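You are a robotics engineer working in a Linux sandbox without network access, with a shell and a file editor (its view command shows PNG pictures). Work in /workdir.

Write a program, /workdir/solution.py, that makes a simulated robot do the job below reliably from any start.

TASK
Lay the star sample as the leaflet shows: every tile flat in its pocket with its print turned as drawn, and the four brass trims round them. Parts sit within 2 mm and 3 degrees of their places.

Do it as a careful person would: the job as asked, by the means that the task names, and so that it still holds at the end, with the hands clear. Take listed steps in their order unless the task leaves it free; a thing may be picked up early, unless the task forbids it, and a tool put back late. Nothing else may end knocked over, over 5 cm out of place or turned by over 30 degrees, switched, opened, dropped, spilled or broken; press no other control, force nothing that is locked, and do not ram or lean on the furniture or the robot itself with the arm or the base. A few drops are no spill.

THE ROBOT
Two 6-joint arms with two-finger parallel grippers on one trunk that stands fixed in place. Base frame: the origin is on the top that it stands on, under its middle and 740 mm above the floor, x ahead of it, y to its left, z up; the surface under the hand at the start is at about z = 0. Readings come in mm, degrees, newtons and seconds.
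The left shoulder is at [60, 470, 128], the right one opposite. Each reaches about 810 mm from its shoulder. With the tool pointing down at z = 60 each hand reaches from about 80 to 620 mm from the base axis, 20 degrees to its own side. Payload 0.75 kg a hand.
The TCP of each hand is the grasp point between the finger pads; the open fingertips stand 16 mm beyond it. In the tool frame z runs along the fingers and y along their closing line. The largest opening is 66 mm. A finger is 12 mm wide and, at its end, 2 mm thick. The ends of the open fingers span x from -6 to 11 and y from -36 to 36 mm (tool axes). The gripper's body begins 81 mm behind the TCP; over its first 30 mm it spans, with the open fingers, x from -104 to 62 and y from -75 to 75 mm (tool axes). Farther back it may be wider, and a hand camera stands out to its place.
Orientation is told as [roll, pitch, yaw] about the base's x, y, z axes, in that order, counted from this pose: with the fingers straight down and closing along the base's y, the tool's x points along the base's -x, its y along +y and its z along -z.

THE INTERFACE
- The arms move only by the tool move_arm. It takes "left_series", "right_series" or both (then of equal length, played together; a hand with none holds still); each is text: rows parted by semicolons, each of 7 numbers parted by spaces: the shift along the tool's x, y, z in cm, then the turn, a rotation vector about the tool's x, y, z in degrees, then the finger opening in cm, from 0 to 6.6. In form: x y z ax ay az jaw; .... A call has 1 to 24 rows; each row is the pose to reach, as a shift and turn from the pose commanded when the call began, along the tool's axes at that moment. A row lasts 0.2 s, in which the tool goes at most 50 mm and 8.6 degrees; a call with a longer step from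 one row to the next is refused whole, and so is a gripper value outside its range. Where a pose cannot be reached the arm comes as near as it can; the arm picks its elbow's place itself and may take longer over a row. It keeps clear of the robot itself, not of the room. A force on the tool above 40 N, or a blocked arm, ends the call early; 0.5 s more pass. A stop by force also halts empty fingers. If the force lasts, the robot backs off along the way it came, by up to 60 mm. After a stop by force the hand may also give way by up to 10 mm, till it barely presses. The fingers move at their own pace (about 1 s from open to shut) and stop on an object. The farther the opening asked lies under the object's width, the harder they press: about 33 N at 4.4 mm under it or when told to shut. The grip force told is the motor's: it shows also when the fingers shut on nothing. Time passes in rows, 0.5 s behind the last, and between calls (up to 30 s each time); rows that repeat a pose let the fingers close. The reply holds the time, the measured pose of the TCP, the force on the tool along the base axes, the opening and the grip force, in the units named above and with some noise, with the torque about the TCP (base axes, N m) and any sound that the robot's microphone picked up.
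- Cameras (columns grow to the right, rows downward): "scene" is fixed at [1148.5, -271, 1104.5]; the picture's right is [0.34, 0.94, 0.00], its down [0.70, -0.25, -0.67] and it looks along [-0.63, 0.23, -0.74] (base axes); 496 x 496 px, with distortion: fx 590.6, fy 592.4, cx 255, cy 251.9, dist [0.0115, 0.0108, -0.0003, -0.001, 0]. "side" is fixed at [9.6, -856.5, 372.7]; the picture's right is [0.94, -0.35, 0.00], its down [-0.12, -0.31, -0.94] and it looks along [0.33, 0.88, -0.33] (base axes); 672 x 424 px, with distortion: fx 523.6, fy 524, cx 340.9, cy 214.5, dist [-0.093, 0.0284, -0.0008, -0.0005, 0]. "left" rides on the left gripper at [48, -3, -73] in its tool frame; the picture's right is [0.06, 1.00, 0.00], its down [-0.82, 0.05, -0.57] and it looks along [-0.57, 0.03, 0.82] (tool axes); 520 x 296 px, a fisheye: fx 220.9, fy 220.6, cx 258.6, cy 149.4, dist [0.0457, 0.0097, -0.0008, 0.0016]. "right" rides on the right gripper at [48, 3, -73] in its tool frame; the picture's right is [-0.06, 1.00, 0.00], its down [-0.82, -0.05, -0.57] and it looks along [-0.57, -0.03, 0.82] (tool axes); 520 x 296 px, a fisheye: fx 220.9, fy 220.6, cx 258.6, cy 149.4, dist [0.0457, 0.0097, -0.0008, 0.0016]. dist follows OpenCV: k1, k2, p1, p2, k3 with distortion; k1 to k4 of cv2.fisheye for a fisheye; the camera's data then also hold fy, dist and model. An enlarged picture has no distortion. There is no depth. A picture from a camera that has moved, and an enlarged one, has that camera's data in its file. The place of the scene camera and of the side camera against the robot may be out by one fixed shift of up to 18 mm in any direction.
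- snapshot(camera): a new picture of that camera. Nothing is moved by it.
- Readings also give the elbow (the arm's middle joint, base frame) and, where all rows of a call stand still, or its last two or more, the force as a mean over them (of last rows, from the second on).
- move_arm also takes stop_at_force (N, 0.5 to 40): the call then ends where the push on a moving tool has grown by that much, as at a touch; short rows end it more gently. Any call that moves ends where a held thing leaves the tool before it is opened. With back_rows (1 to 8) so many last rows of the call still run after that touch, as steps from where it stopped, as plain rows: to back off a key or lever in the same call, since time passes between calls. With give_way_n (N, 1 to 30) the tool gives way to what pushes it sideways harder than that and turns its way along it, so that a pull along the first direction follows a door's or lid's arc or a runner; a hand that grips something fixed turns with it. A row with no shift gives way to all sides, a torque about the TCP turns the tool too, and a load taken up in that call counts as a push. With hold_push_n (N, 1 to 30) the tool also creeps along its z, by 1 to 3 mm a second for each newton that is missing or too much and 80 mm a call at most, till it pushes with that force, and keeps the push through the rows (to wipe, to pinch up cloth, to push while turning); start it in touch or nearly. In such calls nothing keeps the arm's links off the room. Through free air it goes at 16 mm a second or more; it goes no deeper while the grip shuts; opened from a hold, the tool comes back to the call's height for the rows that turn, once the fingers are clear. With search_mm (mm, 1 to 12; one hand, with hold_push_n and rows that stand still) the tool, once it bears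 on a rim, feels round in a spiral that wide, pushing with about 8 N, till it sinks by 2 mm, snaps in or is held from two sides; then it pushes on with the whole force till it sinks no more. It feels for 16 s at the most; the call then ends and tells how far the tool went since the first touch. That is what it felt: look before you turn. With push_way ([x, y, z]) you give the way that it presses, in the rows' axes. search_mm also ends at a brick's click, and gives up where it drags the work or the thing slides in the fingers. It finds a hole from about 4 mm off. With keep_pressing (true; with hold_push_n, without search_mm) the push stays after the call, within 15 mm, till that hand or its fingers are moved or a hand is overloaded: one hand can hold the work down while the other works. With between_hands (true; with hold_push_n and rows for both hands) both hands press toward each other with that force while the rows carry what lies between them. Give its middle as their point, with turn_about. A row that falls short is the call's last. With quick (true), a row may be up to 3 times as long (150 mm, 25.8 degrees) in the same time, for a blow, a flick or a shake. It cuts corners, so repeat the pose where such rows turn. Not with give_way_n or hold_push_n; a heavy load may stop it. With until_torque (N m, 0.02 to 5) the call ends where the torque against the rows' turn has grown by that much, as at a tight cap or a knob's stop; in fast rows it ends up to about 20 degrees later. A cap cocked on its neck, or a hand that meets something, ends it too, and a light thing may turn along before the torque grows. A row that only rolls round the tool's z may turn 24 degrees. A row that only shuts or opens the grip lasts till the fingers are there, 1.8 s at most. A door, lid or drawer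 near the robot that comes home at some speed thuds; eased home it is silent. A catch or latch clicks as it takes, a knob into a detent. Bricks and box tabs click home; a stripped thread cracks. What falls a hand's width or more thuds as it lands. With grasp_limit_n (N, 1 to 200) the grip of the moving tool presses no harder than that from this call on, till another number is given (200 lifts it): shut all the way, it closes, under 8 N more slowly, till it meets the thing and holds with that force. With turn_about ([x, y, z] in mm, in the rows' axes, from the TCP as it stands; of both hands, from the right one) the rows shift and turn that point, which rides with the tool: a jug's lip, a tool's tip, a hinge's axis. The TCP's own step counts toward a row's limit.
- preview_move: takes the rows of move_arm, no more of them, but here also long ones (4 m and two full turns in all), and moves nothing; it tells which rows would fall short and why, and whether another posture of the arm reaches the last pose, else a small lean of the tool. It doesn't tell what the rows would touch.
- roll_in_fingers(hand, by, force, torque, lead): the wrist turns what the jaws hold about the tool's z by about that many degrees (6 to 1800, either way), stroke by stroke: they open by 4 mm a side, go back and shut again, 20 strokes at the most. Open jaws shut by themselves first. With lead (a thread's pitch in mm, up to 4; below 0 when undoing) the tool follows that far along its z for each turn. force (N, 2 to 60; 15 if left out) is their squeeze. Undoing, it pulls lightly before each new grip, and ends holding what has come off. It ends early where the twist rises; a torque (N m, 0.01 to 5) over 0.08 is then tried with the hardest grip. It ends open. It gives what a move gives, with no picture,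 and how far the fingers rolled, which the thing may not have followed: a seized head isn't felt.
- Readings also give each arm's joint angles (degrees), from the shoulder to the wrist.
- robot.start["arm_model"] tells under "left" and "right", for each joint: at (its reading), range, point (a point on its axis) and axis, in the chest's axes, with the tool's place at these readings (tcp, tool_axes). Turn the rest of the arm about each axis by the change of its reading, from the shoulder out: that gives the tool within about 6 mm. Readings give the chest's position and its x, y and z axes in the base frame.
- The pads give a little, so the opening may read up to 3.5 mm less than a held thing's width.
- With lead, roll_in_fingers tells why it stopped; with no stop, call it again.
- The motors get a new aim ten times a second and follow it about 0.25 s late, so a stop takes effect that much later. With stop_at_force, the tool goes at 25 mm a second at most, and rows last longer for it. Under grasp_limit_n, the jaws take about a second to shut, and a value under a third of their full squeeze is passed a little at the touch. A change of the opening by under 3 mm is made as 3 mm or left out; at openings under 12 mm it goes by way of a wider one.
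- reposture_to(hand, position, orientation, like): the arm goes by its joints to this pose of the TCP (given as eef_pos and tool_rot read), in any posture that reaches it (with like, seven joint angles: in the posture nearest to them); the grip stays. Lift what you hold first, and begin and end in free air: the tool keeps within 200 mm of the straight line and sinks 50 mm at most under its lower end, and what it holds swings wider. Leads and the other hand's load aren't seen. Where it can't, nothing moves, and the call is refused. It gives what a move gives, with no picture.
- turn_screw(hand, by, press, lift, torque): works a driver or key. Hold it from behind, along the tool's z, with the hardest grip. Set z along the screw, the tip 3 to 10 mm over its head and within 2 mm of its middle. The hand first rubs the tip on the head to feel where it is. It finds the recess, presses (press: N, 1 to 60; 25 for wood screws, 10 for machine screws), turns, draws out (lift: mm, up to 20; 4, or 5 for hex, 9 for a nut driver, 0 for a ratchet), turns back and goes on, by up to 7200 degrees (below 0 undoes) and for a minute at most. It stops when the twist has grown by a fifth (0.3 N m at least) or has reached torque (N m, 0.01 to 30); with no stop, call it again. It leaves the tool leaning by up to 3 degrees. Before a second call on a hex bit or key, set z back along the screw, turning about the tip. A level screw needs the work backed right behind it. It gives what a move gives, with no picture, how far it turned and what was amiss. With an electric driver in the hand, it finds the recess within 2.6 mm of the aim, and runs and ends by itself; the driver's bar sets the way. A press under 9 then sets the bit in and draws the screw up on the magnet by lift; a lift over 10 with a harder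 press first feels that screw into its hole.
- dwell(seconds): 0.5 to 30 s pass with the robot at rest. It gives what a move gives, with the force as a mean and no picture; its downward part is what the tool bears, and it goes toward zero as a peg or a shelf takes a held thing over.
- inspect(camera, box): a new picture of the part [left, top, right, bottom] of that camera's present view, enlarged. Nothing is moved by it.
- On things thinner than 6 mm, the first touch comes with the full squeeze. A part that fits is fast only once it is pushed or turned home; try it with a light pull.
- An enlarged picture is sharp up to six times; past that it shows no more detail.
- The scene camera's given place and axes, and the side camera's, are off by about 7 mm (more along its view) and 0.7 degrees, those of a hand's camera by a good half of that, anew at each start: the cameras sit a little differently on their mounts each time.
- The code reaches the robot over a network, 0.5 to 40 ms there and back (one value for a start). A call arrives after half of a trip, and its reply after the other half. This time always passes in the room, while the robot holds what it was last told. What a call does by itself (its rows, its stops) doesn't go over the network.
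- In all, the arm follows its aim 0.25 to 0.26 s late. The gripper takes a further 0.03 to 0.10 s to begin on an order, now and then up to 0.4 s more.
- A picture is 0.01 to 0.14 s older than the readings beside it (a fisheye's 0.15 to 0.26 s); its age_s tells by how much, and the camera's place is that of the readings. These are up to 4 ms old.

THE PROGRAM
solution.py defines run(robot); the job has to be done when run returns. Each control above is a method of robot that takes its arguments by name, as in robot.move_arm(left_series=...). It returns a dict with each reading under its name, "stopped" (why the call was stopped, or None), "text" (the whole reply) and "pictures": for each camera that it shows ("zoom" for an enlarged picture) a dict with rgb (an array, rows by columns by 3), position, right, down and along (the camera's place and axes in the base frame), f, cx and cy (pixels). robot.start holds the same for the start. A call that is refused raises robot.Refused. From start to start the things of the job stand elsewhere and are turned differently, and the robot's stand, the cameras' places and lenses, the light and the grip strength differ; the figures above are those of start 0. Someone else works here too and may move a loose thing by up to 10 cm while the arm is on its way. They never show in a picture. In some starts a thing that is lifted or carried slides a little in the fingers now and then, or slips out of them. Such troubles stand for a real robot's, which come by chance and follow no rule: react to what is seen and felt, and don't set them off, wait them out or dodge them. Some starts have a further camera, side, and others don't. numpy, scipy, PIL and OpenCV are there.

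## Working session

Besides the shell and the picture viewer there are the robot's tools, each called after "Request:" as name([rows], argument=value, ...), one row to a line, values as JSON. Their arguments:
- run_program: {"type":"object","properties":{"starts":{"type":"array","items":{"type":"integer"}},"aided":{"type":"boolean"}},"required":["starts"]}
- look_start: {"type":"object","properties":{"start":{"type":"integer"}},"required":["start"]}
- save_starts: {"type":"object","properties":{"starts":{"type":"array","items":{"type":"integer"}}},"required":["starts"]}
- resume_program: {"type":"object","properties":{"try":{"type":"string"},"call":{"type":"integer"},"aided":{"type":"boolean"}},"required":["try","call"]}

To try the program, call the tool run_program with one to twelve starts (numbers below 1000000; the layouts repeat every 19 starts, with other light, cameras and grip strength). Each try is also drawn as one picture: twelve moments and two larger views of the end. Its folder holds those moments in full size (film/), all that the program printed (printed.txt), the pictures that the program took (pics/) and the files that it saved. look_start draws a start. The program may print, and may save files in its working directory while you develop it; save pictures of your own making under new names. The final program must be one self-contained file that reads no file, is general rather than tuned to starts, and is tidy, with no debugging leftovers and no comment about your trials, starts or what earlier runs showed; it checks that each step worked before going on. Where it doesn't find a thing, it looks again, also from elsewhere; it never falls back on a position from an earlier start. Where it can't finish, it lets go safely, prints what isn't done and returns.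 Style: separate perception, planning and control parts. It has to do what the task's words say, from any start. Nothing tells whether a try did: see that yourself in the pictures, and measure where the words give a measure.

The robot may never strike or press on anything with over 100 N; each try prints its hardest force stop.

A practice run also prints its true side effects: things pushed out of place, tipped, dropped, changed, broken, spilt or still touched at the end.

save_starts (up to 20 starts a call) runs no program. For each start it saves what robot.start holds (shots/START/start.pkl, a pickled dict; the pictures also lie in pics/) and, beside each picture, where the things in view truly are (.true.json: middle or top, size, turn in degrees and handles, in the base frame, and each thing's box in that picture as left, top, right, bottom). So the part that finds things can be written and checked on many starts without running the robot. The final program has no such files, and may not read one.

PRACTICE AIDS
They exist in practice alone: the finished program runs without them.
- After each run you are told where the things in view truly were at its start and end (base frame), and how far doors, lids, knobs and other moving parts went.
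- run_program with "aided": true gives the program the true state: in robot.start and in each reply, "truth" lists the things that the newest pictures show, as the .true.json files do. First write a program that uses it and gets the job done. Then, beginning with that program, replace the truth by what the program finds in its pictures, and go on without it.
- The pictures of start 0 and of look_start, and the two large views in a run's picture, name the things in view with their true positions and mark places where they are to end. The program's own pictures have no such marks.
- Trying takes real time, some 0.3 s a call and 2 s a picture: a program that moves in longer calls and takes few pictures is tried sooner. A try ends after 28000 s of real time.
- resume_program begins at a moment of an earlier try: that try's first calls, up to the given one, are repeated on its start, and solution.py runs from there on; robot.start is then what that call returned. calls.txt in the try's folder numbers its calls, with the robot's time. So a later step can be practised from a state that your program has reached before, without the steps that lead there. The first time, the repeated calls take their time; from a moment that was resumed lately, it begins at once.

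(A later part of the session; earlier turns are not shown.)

View /workdir/view/a.png

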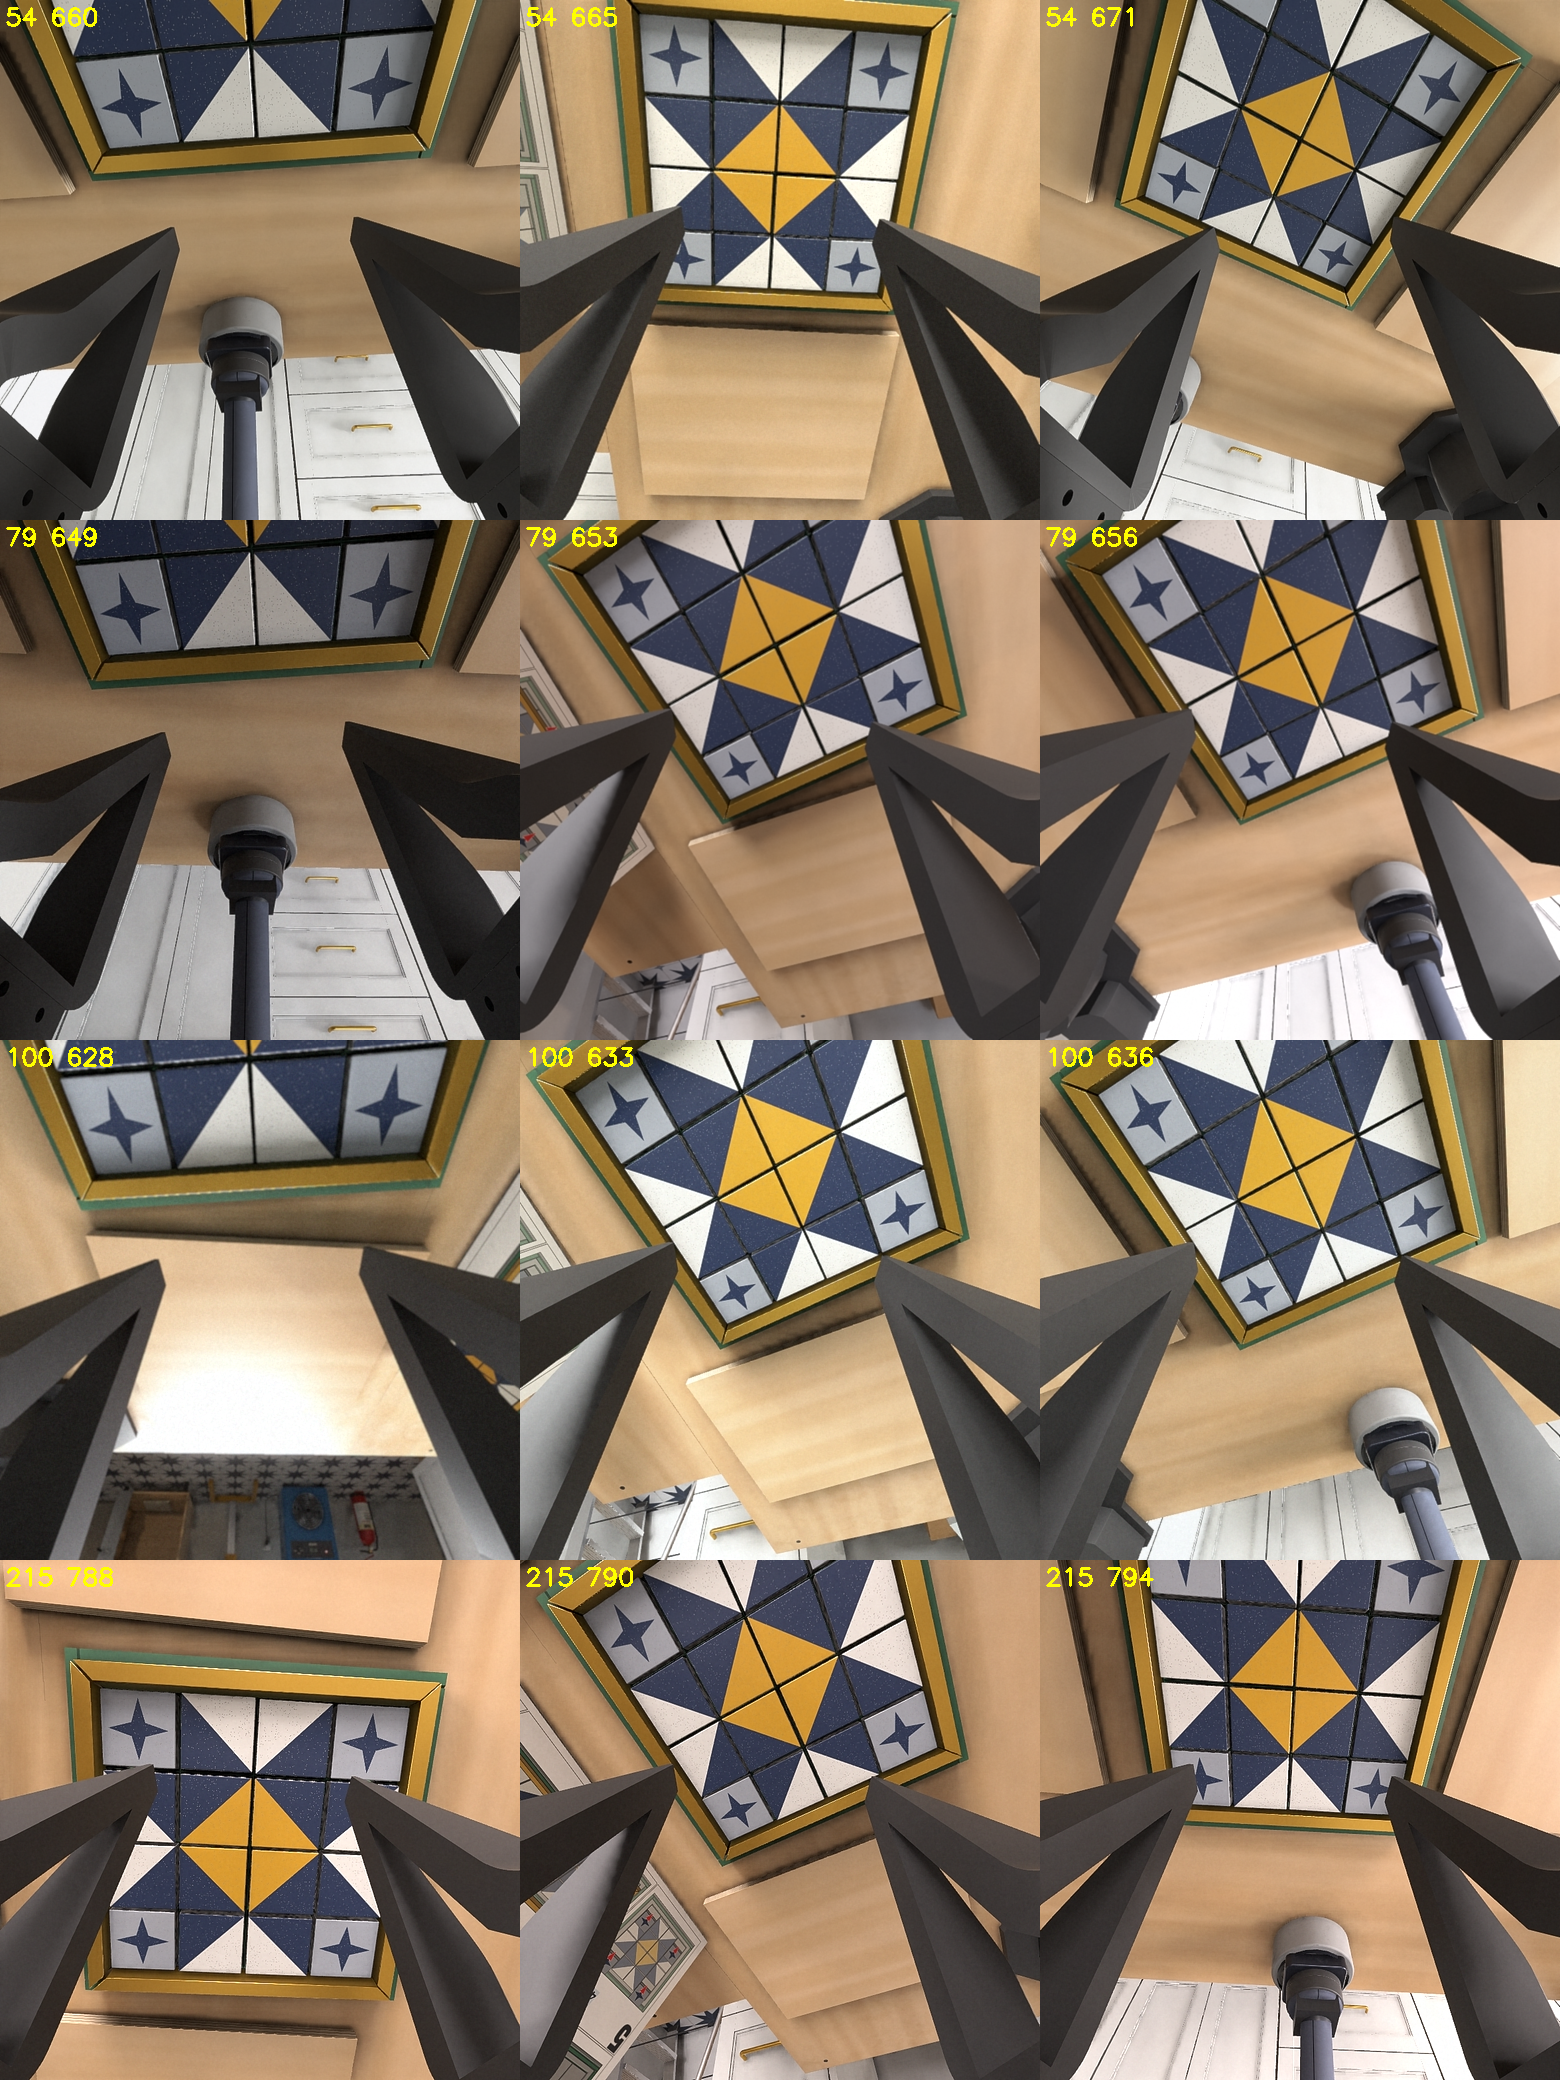

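View /workdir/view/b.png

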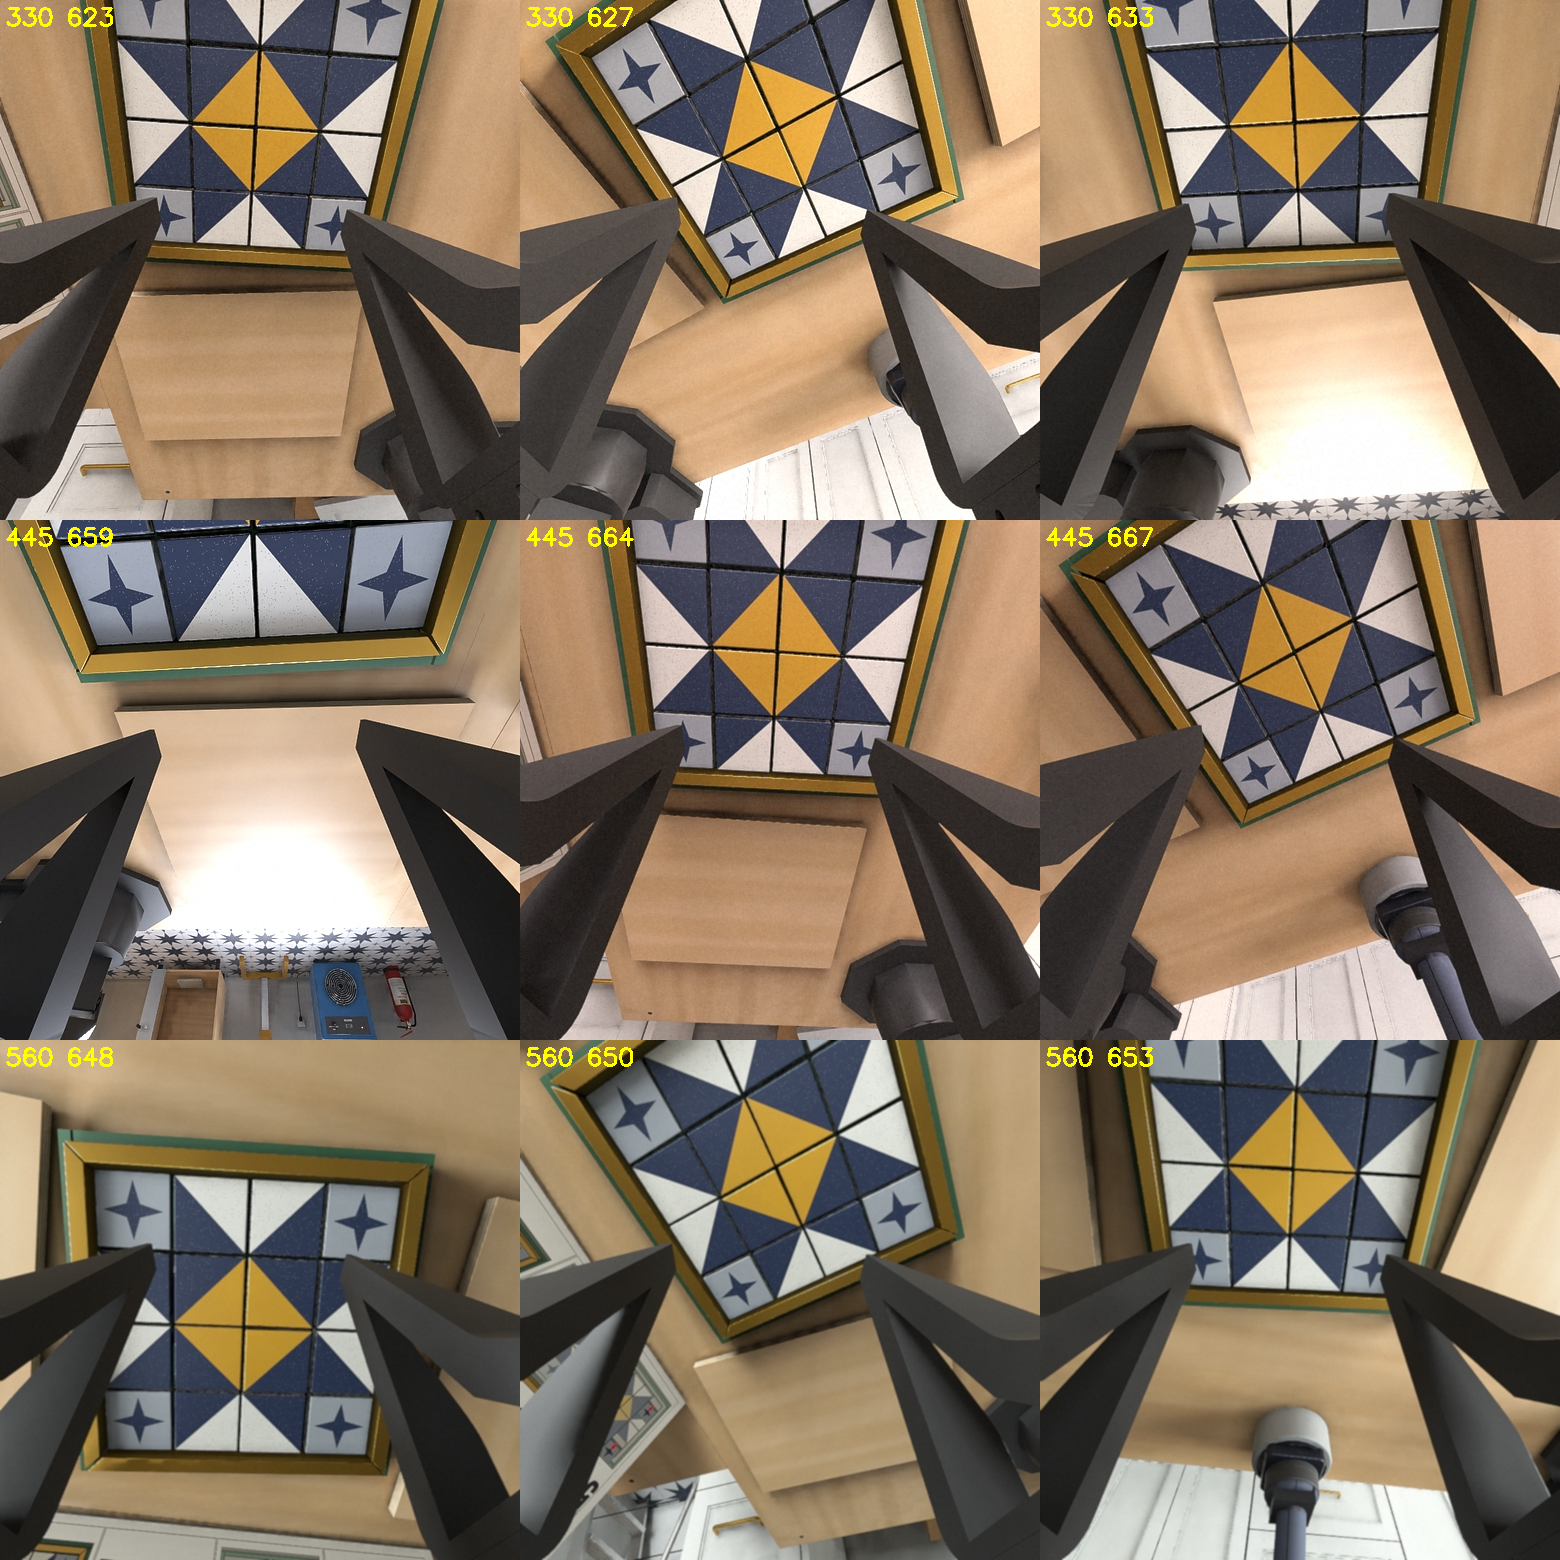

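View /workdir/view/c.png

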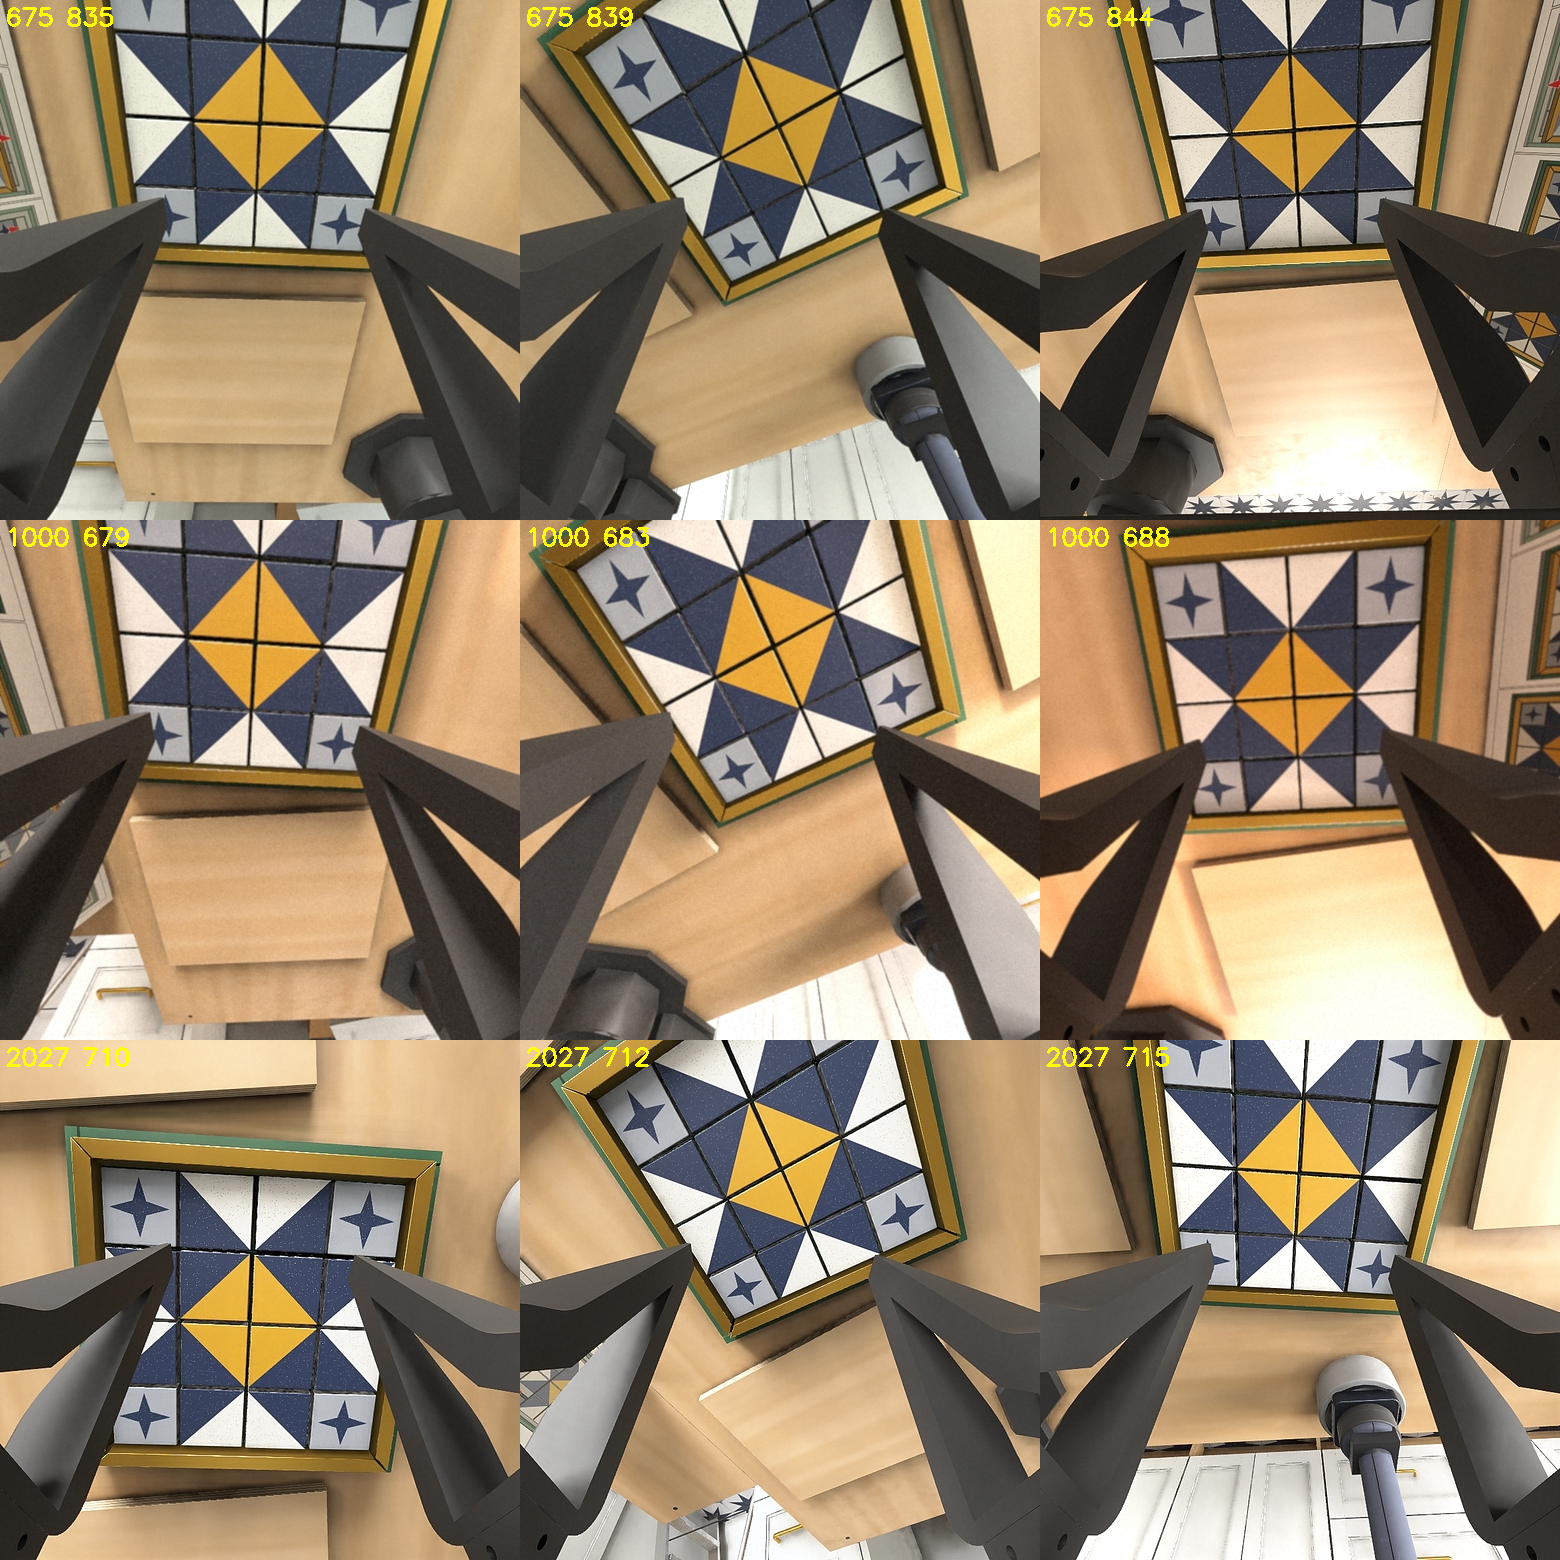

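```bash
cd /workdir; ls -t dev | head -40; cat runs/033_start79/pics/656_zoom.json; grep -n "^class \|^def \|    def " solution.py | sed -n 20,200p
```

```text
m33.py
final_v10.py
src_v10
t39.py
final_v9.py
src_v9
t38.py
ver.py
state.py
final.py
t37.py
t36.py
t35.py
src_v8
e17.py
o2.txt
o1.txt
t34.py
t33.py
e16.py
t18.out
t32.py
e15.py
e14.py
t31.py
e13.py
t18.py
t26.py
e12.py
t30.py
t29.py
t28.py
src_v7
t27.py
chaos.py
wrap.py
t25.py
t24.py
t23.py
t22.py
{"position": [320.5, 22.0, 281.8], "right": [-0.3333, -0.9415, 0.051], "down": [-0.8327, 0.3193, 0.4525], "along": [-0.4423, 0.1083, -0.8903], "f": 286.1, "cx": 256.4, "cy": 263.2, "age_s": 0.187}141:    def square(self):
145:    def add_edge(self, start, end, inside, paint, first, second=(0, 0, 0), step=3.0, margin=2.0):
157:    def add_top(self, outline, paint, **spacing):
164:    def add_bar(self, start, end, paint, **spacing):
174:def tile_shape(kind):
195:def trim_shape():
200:    def end_outline(inset):
213:def grid_shape():
228:def finger_points(opening, sign, points):
233:def finger_shape(opening):
245:def finger_corners(opening):
259:class Thing:
265:    def __init__(self, kind, place, shape=None, rough=False):
269:    def carried(self, a):
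275:    def learn(self, place, spread):
286:    def position(self):
290:    def corners(self):
294:    def middle(self):
298:    def top(self):
302:    def bottom(self):
305:    def distance(self, points):
318:class View:
321:    def __init__(self, picture, mount, tool, opening, white=(1.0, 1.0, 1.0)):
329:    def camera(self):
332:    def in_camera(self, points):
336:    def project(self, points):
340:    def sample(self, pixels, image=None):
345:    def cover(self, things, margin=4):
357:    def before_camera(self, corners, nearest=8.0):
364:    def shows(self, points, cover, height):
371:    def colours(self, points, cover, height):
377:def greenness(colours):
381:def yellowness(colours):
385:def without_glare(colours):
390:def colour_change(difference):
395:def edge_signals(colours, paint, face_colour):
411:class Edges:
417:    def __init__(self, view, thing, cover, reach, paints=None):
440:    def to_expect(view, thing, cover, height, reach):
457:    def search(view, pixels, across, paint, colour, reach):
476:    def errors(self):
484:    def in_place(self, tolerance=1.2):
488:    def count(self, tolerance=1.2):
492:    def share(self, tolerance=1.2):
496:def face_colour(view, thing, paint, cover, height):
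501:def narrowing(reach):
506:def find_edges(view, things, others, reach, paints=None):
515:def twist_slope(slope, levers):
520:def fit(view, things, reaches, tool=None, free=None, others=(), paints=None, also=()):
559:class Plan:
562:    def __init__(self, view, level, middle, half, step, others=()):
569:    def stencil(self, half, yaw):
576:    def summed(self, values, kernel):
580:    def peaks(self, score, least, apart):
587:def grid_guess(view, middle=(300.0, 0.0)):
602:def locate_grid(view, places, parts):
618:def fit_fingers(views):
630:def colour_votes(rgb):
638:def tile_guesses(plan):
666:def refine_loose(view, thing, others, reaches, shift, turn):
672:def pixels_per_mm(view, point):
676:def shows_print(view, tile):
688:def is_same(a, b):
694:def tipped(tile, tilt):
700:def agreement(edges):
704:def fit_tile(view, guess):
720:def track(view, part, others, reach):
730:def find_tiles(view, middle, half, laid=()):
740:def misfit(view, part, place, others):
751:def bar_guesses(view, middle, half, known=()):
772:def outline_score(view, trim, others):
779:def shows_ends(edges, others):
784:    def meets(sign):
790:def trim_score(sightings, others):
799:def identify_trim(straight, slanted, guess, others):
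824:class Chain:
829:    def __init__(self, start, side):
836:    def forward(self, joints):
848:    def place(self, joints):
851:    def solve(self, target, joints):
863:    def reach(self, target, offsets):
876:    def allows(self, joints, margin=1.0):
879:    def span(self, joints):
883:    def drawn_in(self, target, joints):
892:    def line(self, start, end, pace):
911:def joint_offsets(sightings, grid):
918:    def unpack(values):
921:    def errors(values):
942:class Slot:
945:    def __init__(self, step, kind, place):
948:    def __str__(self):
952:    def places(self):
957:def leaflet():
970:def fingertip_height(tool, opening=0.0):
975:def at_height(tool, height):
979:def at_least(tool, height):
983:def face_towards(part, direction=UP):
990:def is_near(a, b):
995:def hand_of(arm):
1000:def on_its_side(part):
1004:class Grasp:
1011:    def __init__(self, part, yaw, lean, shift=0.0, direction=UP):
1017:    def opening(self):
1020:    def tool_at(self, place):
1026:    def tool_over(self, spot):
1031:    def tool(self):
1035:    def end_view(self):
1041:    def room(self, obstacles):
1049:    def make_room(self, obstacles):
1061:def strain(arm, tool):
1077:def stretch(arm, *places):
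1082:def cheapest(choices):
1088:def overhead(arms, place, height=240.0, yaws=(90, -90), side=0, aside=0.0):
1103:def best_press(arms, place):
1110:def pairings(arms, parts, slots, grid, first=None):
1123:def best_grasp(arms, part, places, obstacles):
1138:def leads_on(arms, kind, spot, places):
1143:def best_handover(arms, trim, middle, spots, obstacles):
1176:class Mishap(Exception):
1180:class GridLost(Mishap):
1184:class Load:
1190:    def __init__(self, grasp, tool):
1201:class Arm:
1210:    def __init__(self, robot, side):
1220:    def read(self, reply):
1221:        def value(name):
1230:    def tool(self):
1235:    def holds(self):
1238:    def locate(self, tool):
1242:    def reaches(self, tool):
1245:    def joints_for(self, tool):
1250:    def look(self, box=WIDE):
1258:    def lead(self, joints, way=0.0):
1263:    def call(self, control, **arguments):
1273:    def send(self, poses):
1287:    def move(self, *tools, pace=30.0):
1299:    def miss(self, tool):
1304:    def nudge(self, tool, tolerance, clearance=0.0):
1333:    def grip(self, opening):
1337:    def reseat(self, tool):
1352:class Bench:
1358:    def __init__(self, robot):
1364:    def laid(self):
1368:    def solids(self):
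1374:    def obstacles(self):
1378:    def busy_first(self):
1381:    def on_grid(self, part):
1384:    def abuts(self, part):
1388:    def is_clear(self, part, place, margin):
1393:    def spots(self, part):
1403:    def parking(self, arm):
1406:    def use(self, arm):
1412:    def park(self, arm):
1416:    def rise(self, arm, height):
1424:    def travel(self, arm, goal, opening=None):
1433:    def view_from(self, arm, tool, box=WIDE):
1437:    def view_down(self, place, box=WIDE, **way):
1447:    def calibrate(self):
1462:    def study_grid(self, arm):
1485:    def find_grid(self, arm):
1498:    def sight_grid(self, arm, view, loose=1.0, others=()):
1514:    def scan(self, view, middle, half):
1527:    def study_trim(self, trim):
1547:    def missing(self, kind):
1551:    def search(self, kinds):
1561:    def survey(self):
1569:    def gather(self, kind):
1580:    def look_for(self, part):
1594:    def doubtful(self):
1604:    def free_hands(self):
1621:class Hands:
1624:    def __init__(self, bench):
1627:    def servo(self, arm, sight, aim, tolerance, hover=0.0, capture=np.inf, tries=14):
1647:    def sight_part(self, arm, part, box, reach):
1661:    def sight_load(self, arm):
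1686:    def sight_both(self, arm, loose):
1689:    def take(self, arm, grasp):
1710:    def close_on(self, arm, grasp):
1717:    def let_go(self, arm, opening):
1721:    def put(self, arm, place):
1725:        def aim(along=0.0, outward=0.0, bottom=RIM_TOP + 1):
```

```bash
cd /workdir; sed -n 200,620p solution.py
```

```text
    def end_outline(inset):
        a, w, low, high = TRIM_LENGTH / 2 - inset, TRIM_WIDTH / 2 - inset, inset, TRIM_HEIGHT - inset
        return np.array([(a, w, low), (a, w, high), (a - 2 * w, -w, high), (a - 2 * w, -w, low)])
    shape, end = Shape(np.vstack([end_outline(0), end_outline(0) * (-1, 1, 1)]), grazing=0.2), end_outline(0.25)
    shape.add_bar(end, end * (-1, 1, 1), "brass", step=4.0)
    for sign in (1, -1):
        outline, mitre = end * (sign, 1, 1), unit((sign, -1, 0))
        inside = np.array([sign * (TRIM_LENGTH / 2 - 1.5 * TRIM_WIDTH), 0, TRIM_HEIGHT / 2])
        for k, beside in enumerate([(0, 1, 0), (0, 0, 1), (0, -1, 0), (0, 0, -1)]):
            shape.add_edge(outline[k], outline[(k + 1) % 4], inside, "brass", mitre, beside, step=2.0)
    return shape


def grid_shape():
    """The setting grid about the middle of its underside: green ribs between the pockets and a green rim."""
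    shape = Shape()
    rib = [(-1.0, FLOOR), (0.0, RIB_TOP), (1.0, FLOOR)]
    rim = [(RIM_INNER, FLOOR), (RIM_INNER, 18.0), (RIM_INNER + 2, RIM_TOP), (RIM_OUTER, RIM_TOP), (RIM_OUTER, FLOOR)]
    for order in ([0, 1, 2], [1, 0, 2]):
        for line, cell in itertools.product(range(-2, 3), range(-2, 2)):
            ends = [np.array([(line * PITCH + u, v * PITCH, z) for u, z in rib])[:, order] for v in (cell, cell + 1)]
            shape.add_bar(*ends, "rib", step=5.0, margin=7.0)
        for sign in (1, -1):
            ends = [np.array([(sign * u, v, z) for u, z in rim])[:, order] for v in (-112, 112)]
            shape.add_bar(*ends, "rim", step=5.0)
    return shape


def finger_points(opening, sign, points):
    """Points on one finger, given from the middle of its inner end, in the tool's axes."""
    return FINGERTIP + (np.array(points, float) + (0, opening / 2, 0)) * (1, sign, 1)


def finger_shape(opening):
    """The outline of both fingers' ends as the hand's camera sees them."""
    shape = Shape()
    for sign in (1, -1):
        near, far, far_up, back, back_up, inside = finger_points(
            opening, sign, [(5, 0, 0), (-5, 0, 0), (-19, 3.8, -40), (5, 1.6, 0), (13.1, 19.2, -40), (0, 5, -20)])
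        shape.add_edge(near, far, inside, "dark", (0, 0, -1), step=0.7, margin=1.5)
        shape.add_edge(far, far_up, inside, "dark", (0, 0, -1), step=2.0, margin=3.0)
        shape.add_edge(back, back_up, inside, "dark", (0, 0, -1), step=2.0)
    return shape


def finger_corners(opening):
    """The corners of convex solids round each finger and round its carriage."""
    finger = [(5, 0, 0), (-5, 0, 0), (5, 2, 0), (-5, 2, 0), (-32, 7, -76), (-32, 30, -76), (18, 7, -62), (18, 30, -62)]
    carriage = [(x, y, z) for x, z in ((-32, -76), (18, -56)) for y in (22, 75)]
    return [finger_points(opening, sign, solid) for sign in (1, -1) for solid in (finger, carriage)]


SHAPES = {"centre": tile_shape("centre"), "point": tile_shape("point"), "corner": tile_shape("corner"),
          "trim": trim_shape(), "grid": grid_shape(),
          "block": Shape(list(itertools.product((-RIM_OUTER, RIM_OUTER), (-RIM_OUTER, RIM_OUTER), (0, RIB_TOP)))),
          "rim": Shape(list(itertools.product((-RIM_OUTER, RIM_OUTER), (RIM_INNER + 1, RIM_OUTER), (0, RIM_TOP)))),
          "light half": Shape([(x * TILE_FACE, y * TILE_FACE, TILE_HEIGHT) for x, y in ((1, 1), (-1, 1), (1, -1))])}


class Thing:
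    """A thing of some kind, where it is believed to be, and the covariance (spread) of that pose.

    A rough trim has only been seen as a yellow bar: which way round it lies is not known yet.
    """

    def __init__(self, kind, place, shape=None, rough=False):
        self.kind, self.pose, self.shape, self.rough = kind, place, shape or SHAPES[kind], rough
        self.spread = spread_of(6.0, 6.0)

    def carried(self, a):
        """A copy of this thing, moved by a."""
        other, both = copy.copy(self), np.kron(np.eye(2), a[:3, :3])
        other.pose, other.spread = a @ self.pose, both @ self.spread @ both.T
        return other

    def learn(self, place, spread):
        """Merge in a measured pose; returns whether it agreed with the belief, which else gives way."""
        gap = twist_between(self.pose, place)
        agrees = gap @ np.linalg.solve(self.spread + spread, gap) < 30
        if not agrees:
            self.spread = self.spread + spread_of(3.0, 3.0)
        gain = self.spread @ np.linalg.inv(self.spread + spread)
        self.pose, self.spread = twisted(self.pose, gain @ gap), self.spread - gain @ self.spread
        return agrees

    @property
    def position(self):
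        return self.pose[:3, 3]

    @property
    def corners(self):
        return carry(self.pose, self.shape.corners)

    @property
    def middle(self):
        return carry(self.pose, (self.shape.corners.min(0) + self.shape.corners.max(0)) / 2)

    @property
    def top(self):
        return self.corners[:, 2].max()

    @property
    def bottom(self):
        return self.corners[:, 2].min()

    def distance(self, points):
        """How far the nearest of the points is from the box round this thing."""
        local, corners = carry(inverse(self.pose), points), self.shape.corners
        return np.linalg.norm(local - np.clip(local, corners.min(0), corners.max(0)), axis=1).min()


# ======================================================================================================
# Perception: fitting edge models to a picture
# ======================================================================================================

BURNT_OUT = 640.0


class View:
    """One picture of a hand's camera, with where the tool is believed to have been."""

    def __init__(self, picture, mount, tool, opening, white=(1.0, 1.0, 1.0)):
        self.rgb = cv2.GaussianBlur(picture["rgb"].astype(np.float32), (0, 0), 0.7) / np.float32(white)
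        self.focus, self.middle = picture["f"], np.array([picture["cx"], picture["cy"]], float)
        self.size = np.array(self.rgb.shape[1::-1])
        self.mount, self.tool, self.opening = mount, tool, opening
        self.riders, self.landmarks = finger_corners(opening), {}

    @property
    def camera(self):
        return self.tool @ self.mount

    def in_camera(self, points):
        camera = self.camera
        return (points - camera[:3, 3]) @ camera[:3, :3]

    def project(self, points):
        local = self.in_camera(points)
        return local[..., :2] / np.maximum(local[..., 2:], 1.0) * self.focus + self.middle

    def sample(self, pixels, image=None):
        pixels = pixels.astype(np.float32)
        return cv2.remap(self.rgb if image is None else image, pixels[..., 0], pixels[..., 1], cv2.INTER_LINEAR,
                         borderMode=cv2.BORDER_REPLICATE)

    def cover(self, things, margin=4):
        """Per pixel, the height of the highest thing that shows there; what rides on the tool is above all."""
        cover = np.zeros(self.rgb.shape[:2], np.float32)
        solids = [(corners[:, 2].max(), corners) for corners in (thing.corners for thing in things) if len(corners)]
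        solids += [(1e4, carry(self.tool, corners)) for corners in self.riders]
        for height, corners in sorted(solids, key=lambda solid: solid[0]):
            corners = self.before_camera(corners)
            if len(corners) > 2:
                outline = cv2.convexHull(self.project(corners).round().astype(np.int32))
                cv2.fillConvexPoly(cover, outline, float(height))
        return cv2.dilate(cover, np.ones((2 * margin + 1,) * 2, np.uint8))

    def before_camera(self, corners, nearest=8.0):
        """The corners of that part of a convex solid which lies before the camera."""
        depth = self.in_camera(corners)[:, 2] - nearest
        cuts = [corners[i] + (corners[j] - corners[i]) * depth[i] / (depth[i] - depth[j])
                for i in np.flatnonzero(depth > 0) for j in np.flatnonzero(depth <= 0)]
        return np.vstack([corners[depth > 0], *cuts])

    def shows(self, points, cover, height):
        """Which of the points are in the picture and not behind anything higher than height."""
        pixels = self.project(points)
        inside = (self.in_camera(points)[..., 2] > 15) & ((pixels > 4) & (pixels < self.size - 5)).all(-1)
        column, row = np.moveaxis(np.clip(pixels, 0, self.size - 1).astype(int), -1, 0)
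        return inside & (cover[row, column] <= height)

    def colours(self, points, cover, height):
        """The colours of those points that show."""
        points = points[self.shows(points, cover, height)]
        return self.sample(self.project(points)[None])[0] if len(points) else np.zeros((0, 3))


def greenness(colours):
    return colours[..., 1] - colours[..., 0]


def yellowness(colours):
    return np.log((colours[..., 1] + 6) / (colours[..., 2] + 6))


def without_glare(colours):
    """Very bright colours, less the white that glare has added."""
    return np.maximum(colours - np.maximum(colours[..., 1:2] - 170, 0), 0)


def colour_change(difference):
    """The size of a difference of colours, where a change of brightness alone, as by shading, counts little."""
    return np.linalg.norm(difference - 0.7 * difference.mean(-1, keepdims=True), axis=-1)


def edge_signals(colours, paint, face_colour):
    """Along each search line: a signal that rises into the paint, and how well each spot matches it."""
    level = colours.mean((1, 2))[:, None] + 12
    if paint in ("rib", "rim"):
        signal = 2 * greenness(colours) / level
        return signal, np.clip((2 * colours[..., 1] - 2 * colours[..., ::2].max(2)) / level / 0.2, 0.05, 1)
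    if paint == "dark":
        signal = -(colours.mean(2) + 2 * np.ptp(colours, axis=2)) / level
        return signal, np.ones_like(signal)
    if paint == "brass":
        signal = yellowness(without_glare(colours))
        return signal, np.clip((signal - 0.45) / 0.3, 0.05, 1)
    signal = -1.6 * colour_change(np.log((colours + 8) / (face_colour + 8)))
    return signal, 1 / (1 + (signal / 0.25) ** 2)


class Edges:
    """Where the edges of one thing were found in a picture, searching reach pixels to either side.

    The points of one edge err alike, so together they weigh only as much as two.
    """

    def __init__(self, view, thing, cover, reach, paints=None):
        shape, turn = thing.shape, thing.pose[:3, :3]
        height = thing.top + 2.5 if len(shape.corners) else 1.0
        use = self.to_expect(view, thing, cover, height, reach) & np.isin(shape.paint, paints or shape.paint)
        points, paint = carry(thing.pose, shape.point[use]), shape.paint[use]
        pixels = view.project(points)
        along = view.project(points + shape.along[use] @ turn.T) - pixels
        across, extent = unit(along)[:, ::-1] * (-1, 1), np.linalg.norm(along, axis=1)
        across *= np.sign(((view.project(points + shape.inward[use] @ turn.T) - pixels) * across).sum(1))[:, None]
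        offset, strength = np.zeros(len(points)), np.zeros(len(points))
        for name in set(paint):
            rows = paint == name
            colour = face_colour(view, thing, name, cover, height) if name in shape.spots else 0.0
            if colour is not None:
                offset[rows], strength[rows] = self.search(view, pixels[rows], across[rows], name, colour, reach)
        found = strength > 0.03
        self.expected, self.extent = len(points), extent[found] * len(points) / max(extent.sum(), 1e-9)
        self.index = np.flatnonzero(use)[found]
        self.weight = 2 / np.maximum(np.bincount(shape.edge[use], minlength=1)[shape.edge[self.index]], 4)
        self.across, self.pixels = across[found], (pixels + offset[:, None] * across)[found]
        self.thing, self.view = thing, view

    @staticmethod
    def to_expect(view, thing, cover, height, reach):
        """Which edge points should show.

        Brass has no edge against brass or under glare. A side in bright light is as white as the print, so a
        wide search would take its foot for its top.
        """
        shape, points = thing.shape, carry(thing.pose, thing.shape.point)
        sight = unit(view.camera[:3, 3] - points) @ thing.pose[:3, :3]
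        use = ((shape.first * sight).sum(1) > shape.grazing) != ((shape.second * sight).sum(1) > shape.grazing)
        if thing.kind == "trim":
            inside = view.project(carry(thing.pose, shape.point + 3 * shape.inward))
            use, height = use & (view.sample(inside[None])[0].sum(1) < BURNT_OUT), np.maximum(points[:, 2] - 1, 0)
        if thing.kind in ("point", "corner") and reach > 5:
            use &= (shape.paint != "light") | ((shape.inward * sight).sum(1) > 0) | ~shape.square
        return use & view.shows(points, cover, height)

    @staticmethod
    def search(view, pixels, across, paint, colour, reach):
        step = 0.5 if reach < 8 else 1.0
        span = np.arange(-reach - 3, reach + 3.01, step)
        lines = pixels[:, None] + span[:, None] * across[:, None]
        colours = np.mean([view.sample(lines + k * across[:, None, ::-1] * (-1, 1)) for k in (-3, -1, 1, 3)], 0)
        signal, match = edge_signals(colours, paint, colour)
        one = int(1 / step)
        rise = (np.roll(signal, -one, 1) - np.roll(signal, one, 1)) / 2
        score = np.minimum(rise, 0.1 + rise / 4) * np.roll(match, -2 * one, 1) / (1 + 0.5 * (span / reach) ** 2)
        score[:, np.abs(span) > reach] = -1
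        rows, best = np.arange(len(pixels)), score.argmax(1)
        strength = score[rows, best]
        change = colour_change(np.roll(colours, -one, 1) - np.roll(colours, one, 1))
        for _ in range(one):
            best = best + np.argmax([change[rows, best + k] for k in (-1, 0, 1)], 0) - 1
        before, peak, after = (change[rows, best + k] for k in (-1, 0, 1))
        fraction = np.clip((before - after) / np.minimum(before - 2 * peak + after, -1e-9) / 2, -1, 1)
        return span[best] + step * fraction, strength

    def errors(self):
        """The edges' distances from the model in pixels, and how these change as the points move."""
        view = self.view
        points = carry(self.thing.pose, self.thing.shape.point[self.index])
        local = view.in_camera(points)
        slope = np.c_[self.across, -(self.across * local[:, :2]).sum(1) / local[:, 2]] * view.focus / local[:, 2:]
        return ((view.project(points) - self.pixels) * self.across).sum(1), slope @ view.camera[:3, :3].T, points

    def in_place(self, tolerance=1.2):
        """The indices of the shape's points whose edges were found where the model has them."""
        return self.index[np.abs(self.errors()[0]) < tolerance]

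    def count(self, tolerance=1.2):
        """How many edge points were found where the model has them; those that show small count less."""
        return self.extent[np.abs(self.errors()[0]) < tolerance].sum()

    def share(self, tolerance=1.2):
        return self.count(tolerance) / max(self.expected, 8)


def face_colour(view, thing, paint, cover, height):
    colours = view.colours(carry(thing.pose, thing.shape.spots[paint]), cover, height)
    return np.median(colours, 0) if len(colours) else None


def narrowing(reach):
    """Search widths in pixels, from reach down to the finest."""
    return np.geomspace(max(reach, 3.0), 2.0, int(np.log(max(reach, 3.0) / 2) / 0.45) + 2)


def find_edges(view, things, others, reach, paints=None):
    """The Edges of each of the things; the others only hide them."""
    found, cover = {}, view.cover([*things, *others])
    for thing in things:
        rest = [each for each in (*things, *others) if each is not thing]
        found[thing] = Edges(view, thing, view.cover(rest, 2) if thing.kind == "trim" else cover, reach, paints)
    return found


def twist_slope(slope, levers):
    """How errors change with a twist, given how they change as the points at these levers shift."""
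    return np.c_[slope, np.radians(np.cross(levers, slope))]


def fit(view, things, reaches, tool=None, free=None, others=(), paints=None, also=()):
    """Move the view's tool and the free things till the things' edges match the picture, and also these fixed views.

    tool is the spread within which the tool may move (None: it is fixed), and free maps a thing to such
    a spread. Returns each thing's Edges in the view, with the spread that is left to it.
    """
    free = free or {}
    priors = [(view.tool, spread_of(1e-3, 1e-3) if tool is None else tool), *((t.pose, free[t]) for t in free)]
    priors = [(expected, np.linalg.inv(spread)) for expected, spread in priors]
    slot, size = {thing: 6 * (k + 1) for k, thing in enumerate(free)}, 6 * len(priors)
    for reach in reaches:
        found, *more = (find_edges(each, things, others, reach, paints) for each in (view, *also))
        for scale in np.array([0.6, 0.3, 0.15, 0.15]) * reach:
            matrix, pull = np.zeros((size, size)), np.zeros(size)
            for k, (now, (expected, spring)) in enumerate(zip([view.tool, *(t.pose for t in free)], priors)):
                matrix[6 * k:6 * k + 6, 6 * k:6 * k + 6] = spring
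                pull[6 * k:6 * k + 6] = spring @ twist_between(now, expected)
            for thing, edges in (item for each in (found, *more) for item in each.items()):
                error, slope, points = edges.errors()
                rows = np.zeros((len(error), size))
                if edges.view is view:
                    rows[:, :6] = -twist_slope(slope, points - view.tool[:3, 3])
                if thing in slot:
                    rows[:, slot[thing]:slot[thing] + 6] = twist_slope(slope, points - thing.position)
                weight = edges.weight / (1 + (error / max(scale, 0.5)) ** 2) ** 2 / max(scale, 1.0) ** 2
                matrix += rows.T @ (rows * weight[:, None])
                pull -= rows.T @ (weight * error)
            step = np.linalg.solve(matrix, pull)
            view.tool = twisted(view.tool, step[:6])
            for thing, k in slot.items():
                thing.pose = twisted(thing.pose, step[k:k + 6])
                found[thing].spread = np.linalg.inv(matrix[k:k + 6, k:k + 6])
    return found


# ======================================================================================================
# Perception: finding things in a picture
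# ======================================================================================================

class Plan:
    """A picture redrawn as the plan of one level: rows run along the base's x, columns along its y."""

    def __init__(self, view, level, middle, half, step, others=()):
        self.step = step
        ticks = np.arange(-half, half + step / 2, step)
        self.points = np.stack(np.meshgrid(middle[0] + ticks, middle[1] + ticks, [level], indexing="ij"), -1)[:, :, 0]
        self.rgb = view.sample(view.project(self.points))
        self.seen = view.shows(self.points, view.cover(others), level + 2.5)

    def stencil(self, half, yaw):
        """The coordinates, in axes turned by yaw, of the cells of a square patch."""
        ticks = np.arange(-int(half / self.step), int(half / self.step) + 1) * self.step
        x, y = np.meshgrid(ticks, ticks, indexing="ij")
        c, s = np.cos(np.radians(yaw)), np.sin(np.radians(yaw))
        return c * x + s * y, c * y - s * x

    def summed(self, values, kernel):
        return cv2.filter2D((values * self.seen).astype(np.float32), -1, kernel.astype(np.float32),
                            borderType=cv2.BORDER_CONSTANT)

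    def peaks(self, score, least, apart):
        """The cells where score is at least least and the highest within apart, the best first."""
        size = 2 * int(apart / self.step) + 1
        cells = np.argwhere((score >= least) & (score == cv2.dilate(score, np.ones((size, size), np.uint8))))
        return sorted(map(tuple, cells), key=lambda cell: -score[cell])


def grid_guess(view, middle=(300.0, 0.0)):
    """The rough pose of the grid's green rim in a picture from high above, or None."""
    plan = Plan(view, RIM_TOP, middle, 300.0, 3.0)
    green = (plan.rgb[..., 1] - plan.rgb[..., ::2].max(2)) / (plan.rgb.mean(2) + 12) > 0.1
    yaws, scores = np.arange(-44.0, 45.0, 2.0), []
    for yaw in yaws:
        x, y = plan.stencil(200.0, yaw)
        ring = np.exp(-0.5 * ((np.maximum(abs(x), abs(y)) - (RIM_INNER + RIM_OUTER) / 2) / 9.0) ** 2)
        scores.append(plan.summed(green, ring / ring.sum()))
    turn, row, column = np.unravel_index(np.argmax(scores), np.shape(scores))
    if scores[turn][row, column] < 0.12:
        return None
    return pose((*plan.points[row, column, :2], 0.0), (0, 0, yaws[turn]))


def locate_grid(view, places, parts):
    """The pose of the grid, with these parts at these places in it, or None; the view's tool is fitted to it."""
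    guess = grid_guess(view)
    if guess is None:
        return None
    believed, grid = view.tool, Thing("grid", guess)
    others = [Thing(part.kind, guess @ place) for part, place in zip(parts, places)]
    fit(view, [grid], (20, 14, 10, 6), tool=spread_of(30, 5), others=others, paints=["rim"])
    if fit(view, [grid], (5, 3, 2), tool=spread_of(30, 5), others=others)[grid].share() < 0.5:
        return None
    place = believed @ inverse(view.tool) @ guess
    place = pose((*place[:2, 3], 0), (0, 0, yaw_of(place)))
    view.tool = place @ inverse(guess) @ view.tool
    return place


def fit_fingers(views):
    """How the camera's mount has to be corrected for the fingers to show where they do, or None."""
    view = copy.copy(views[-1])
```

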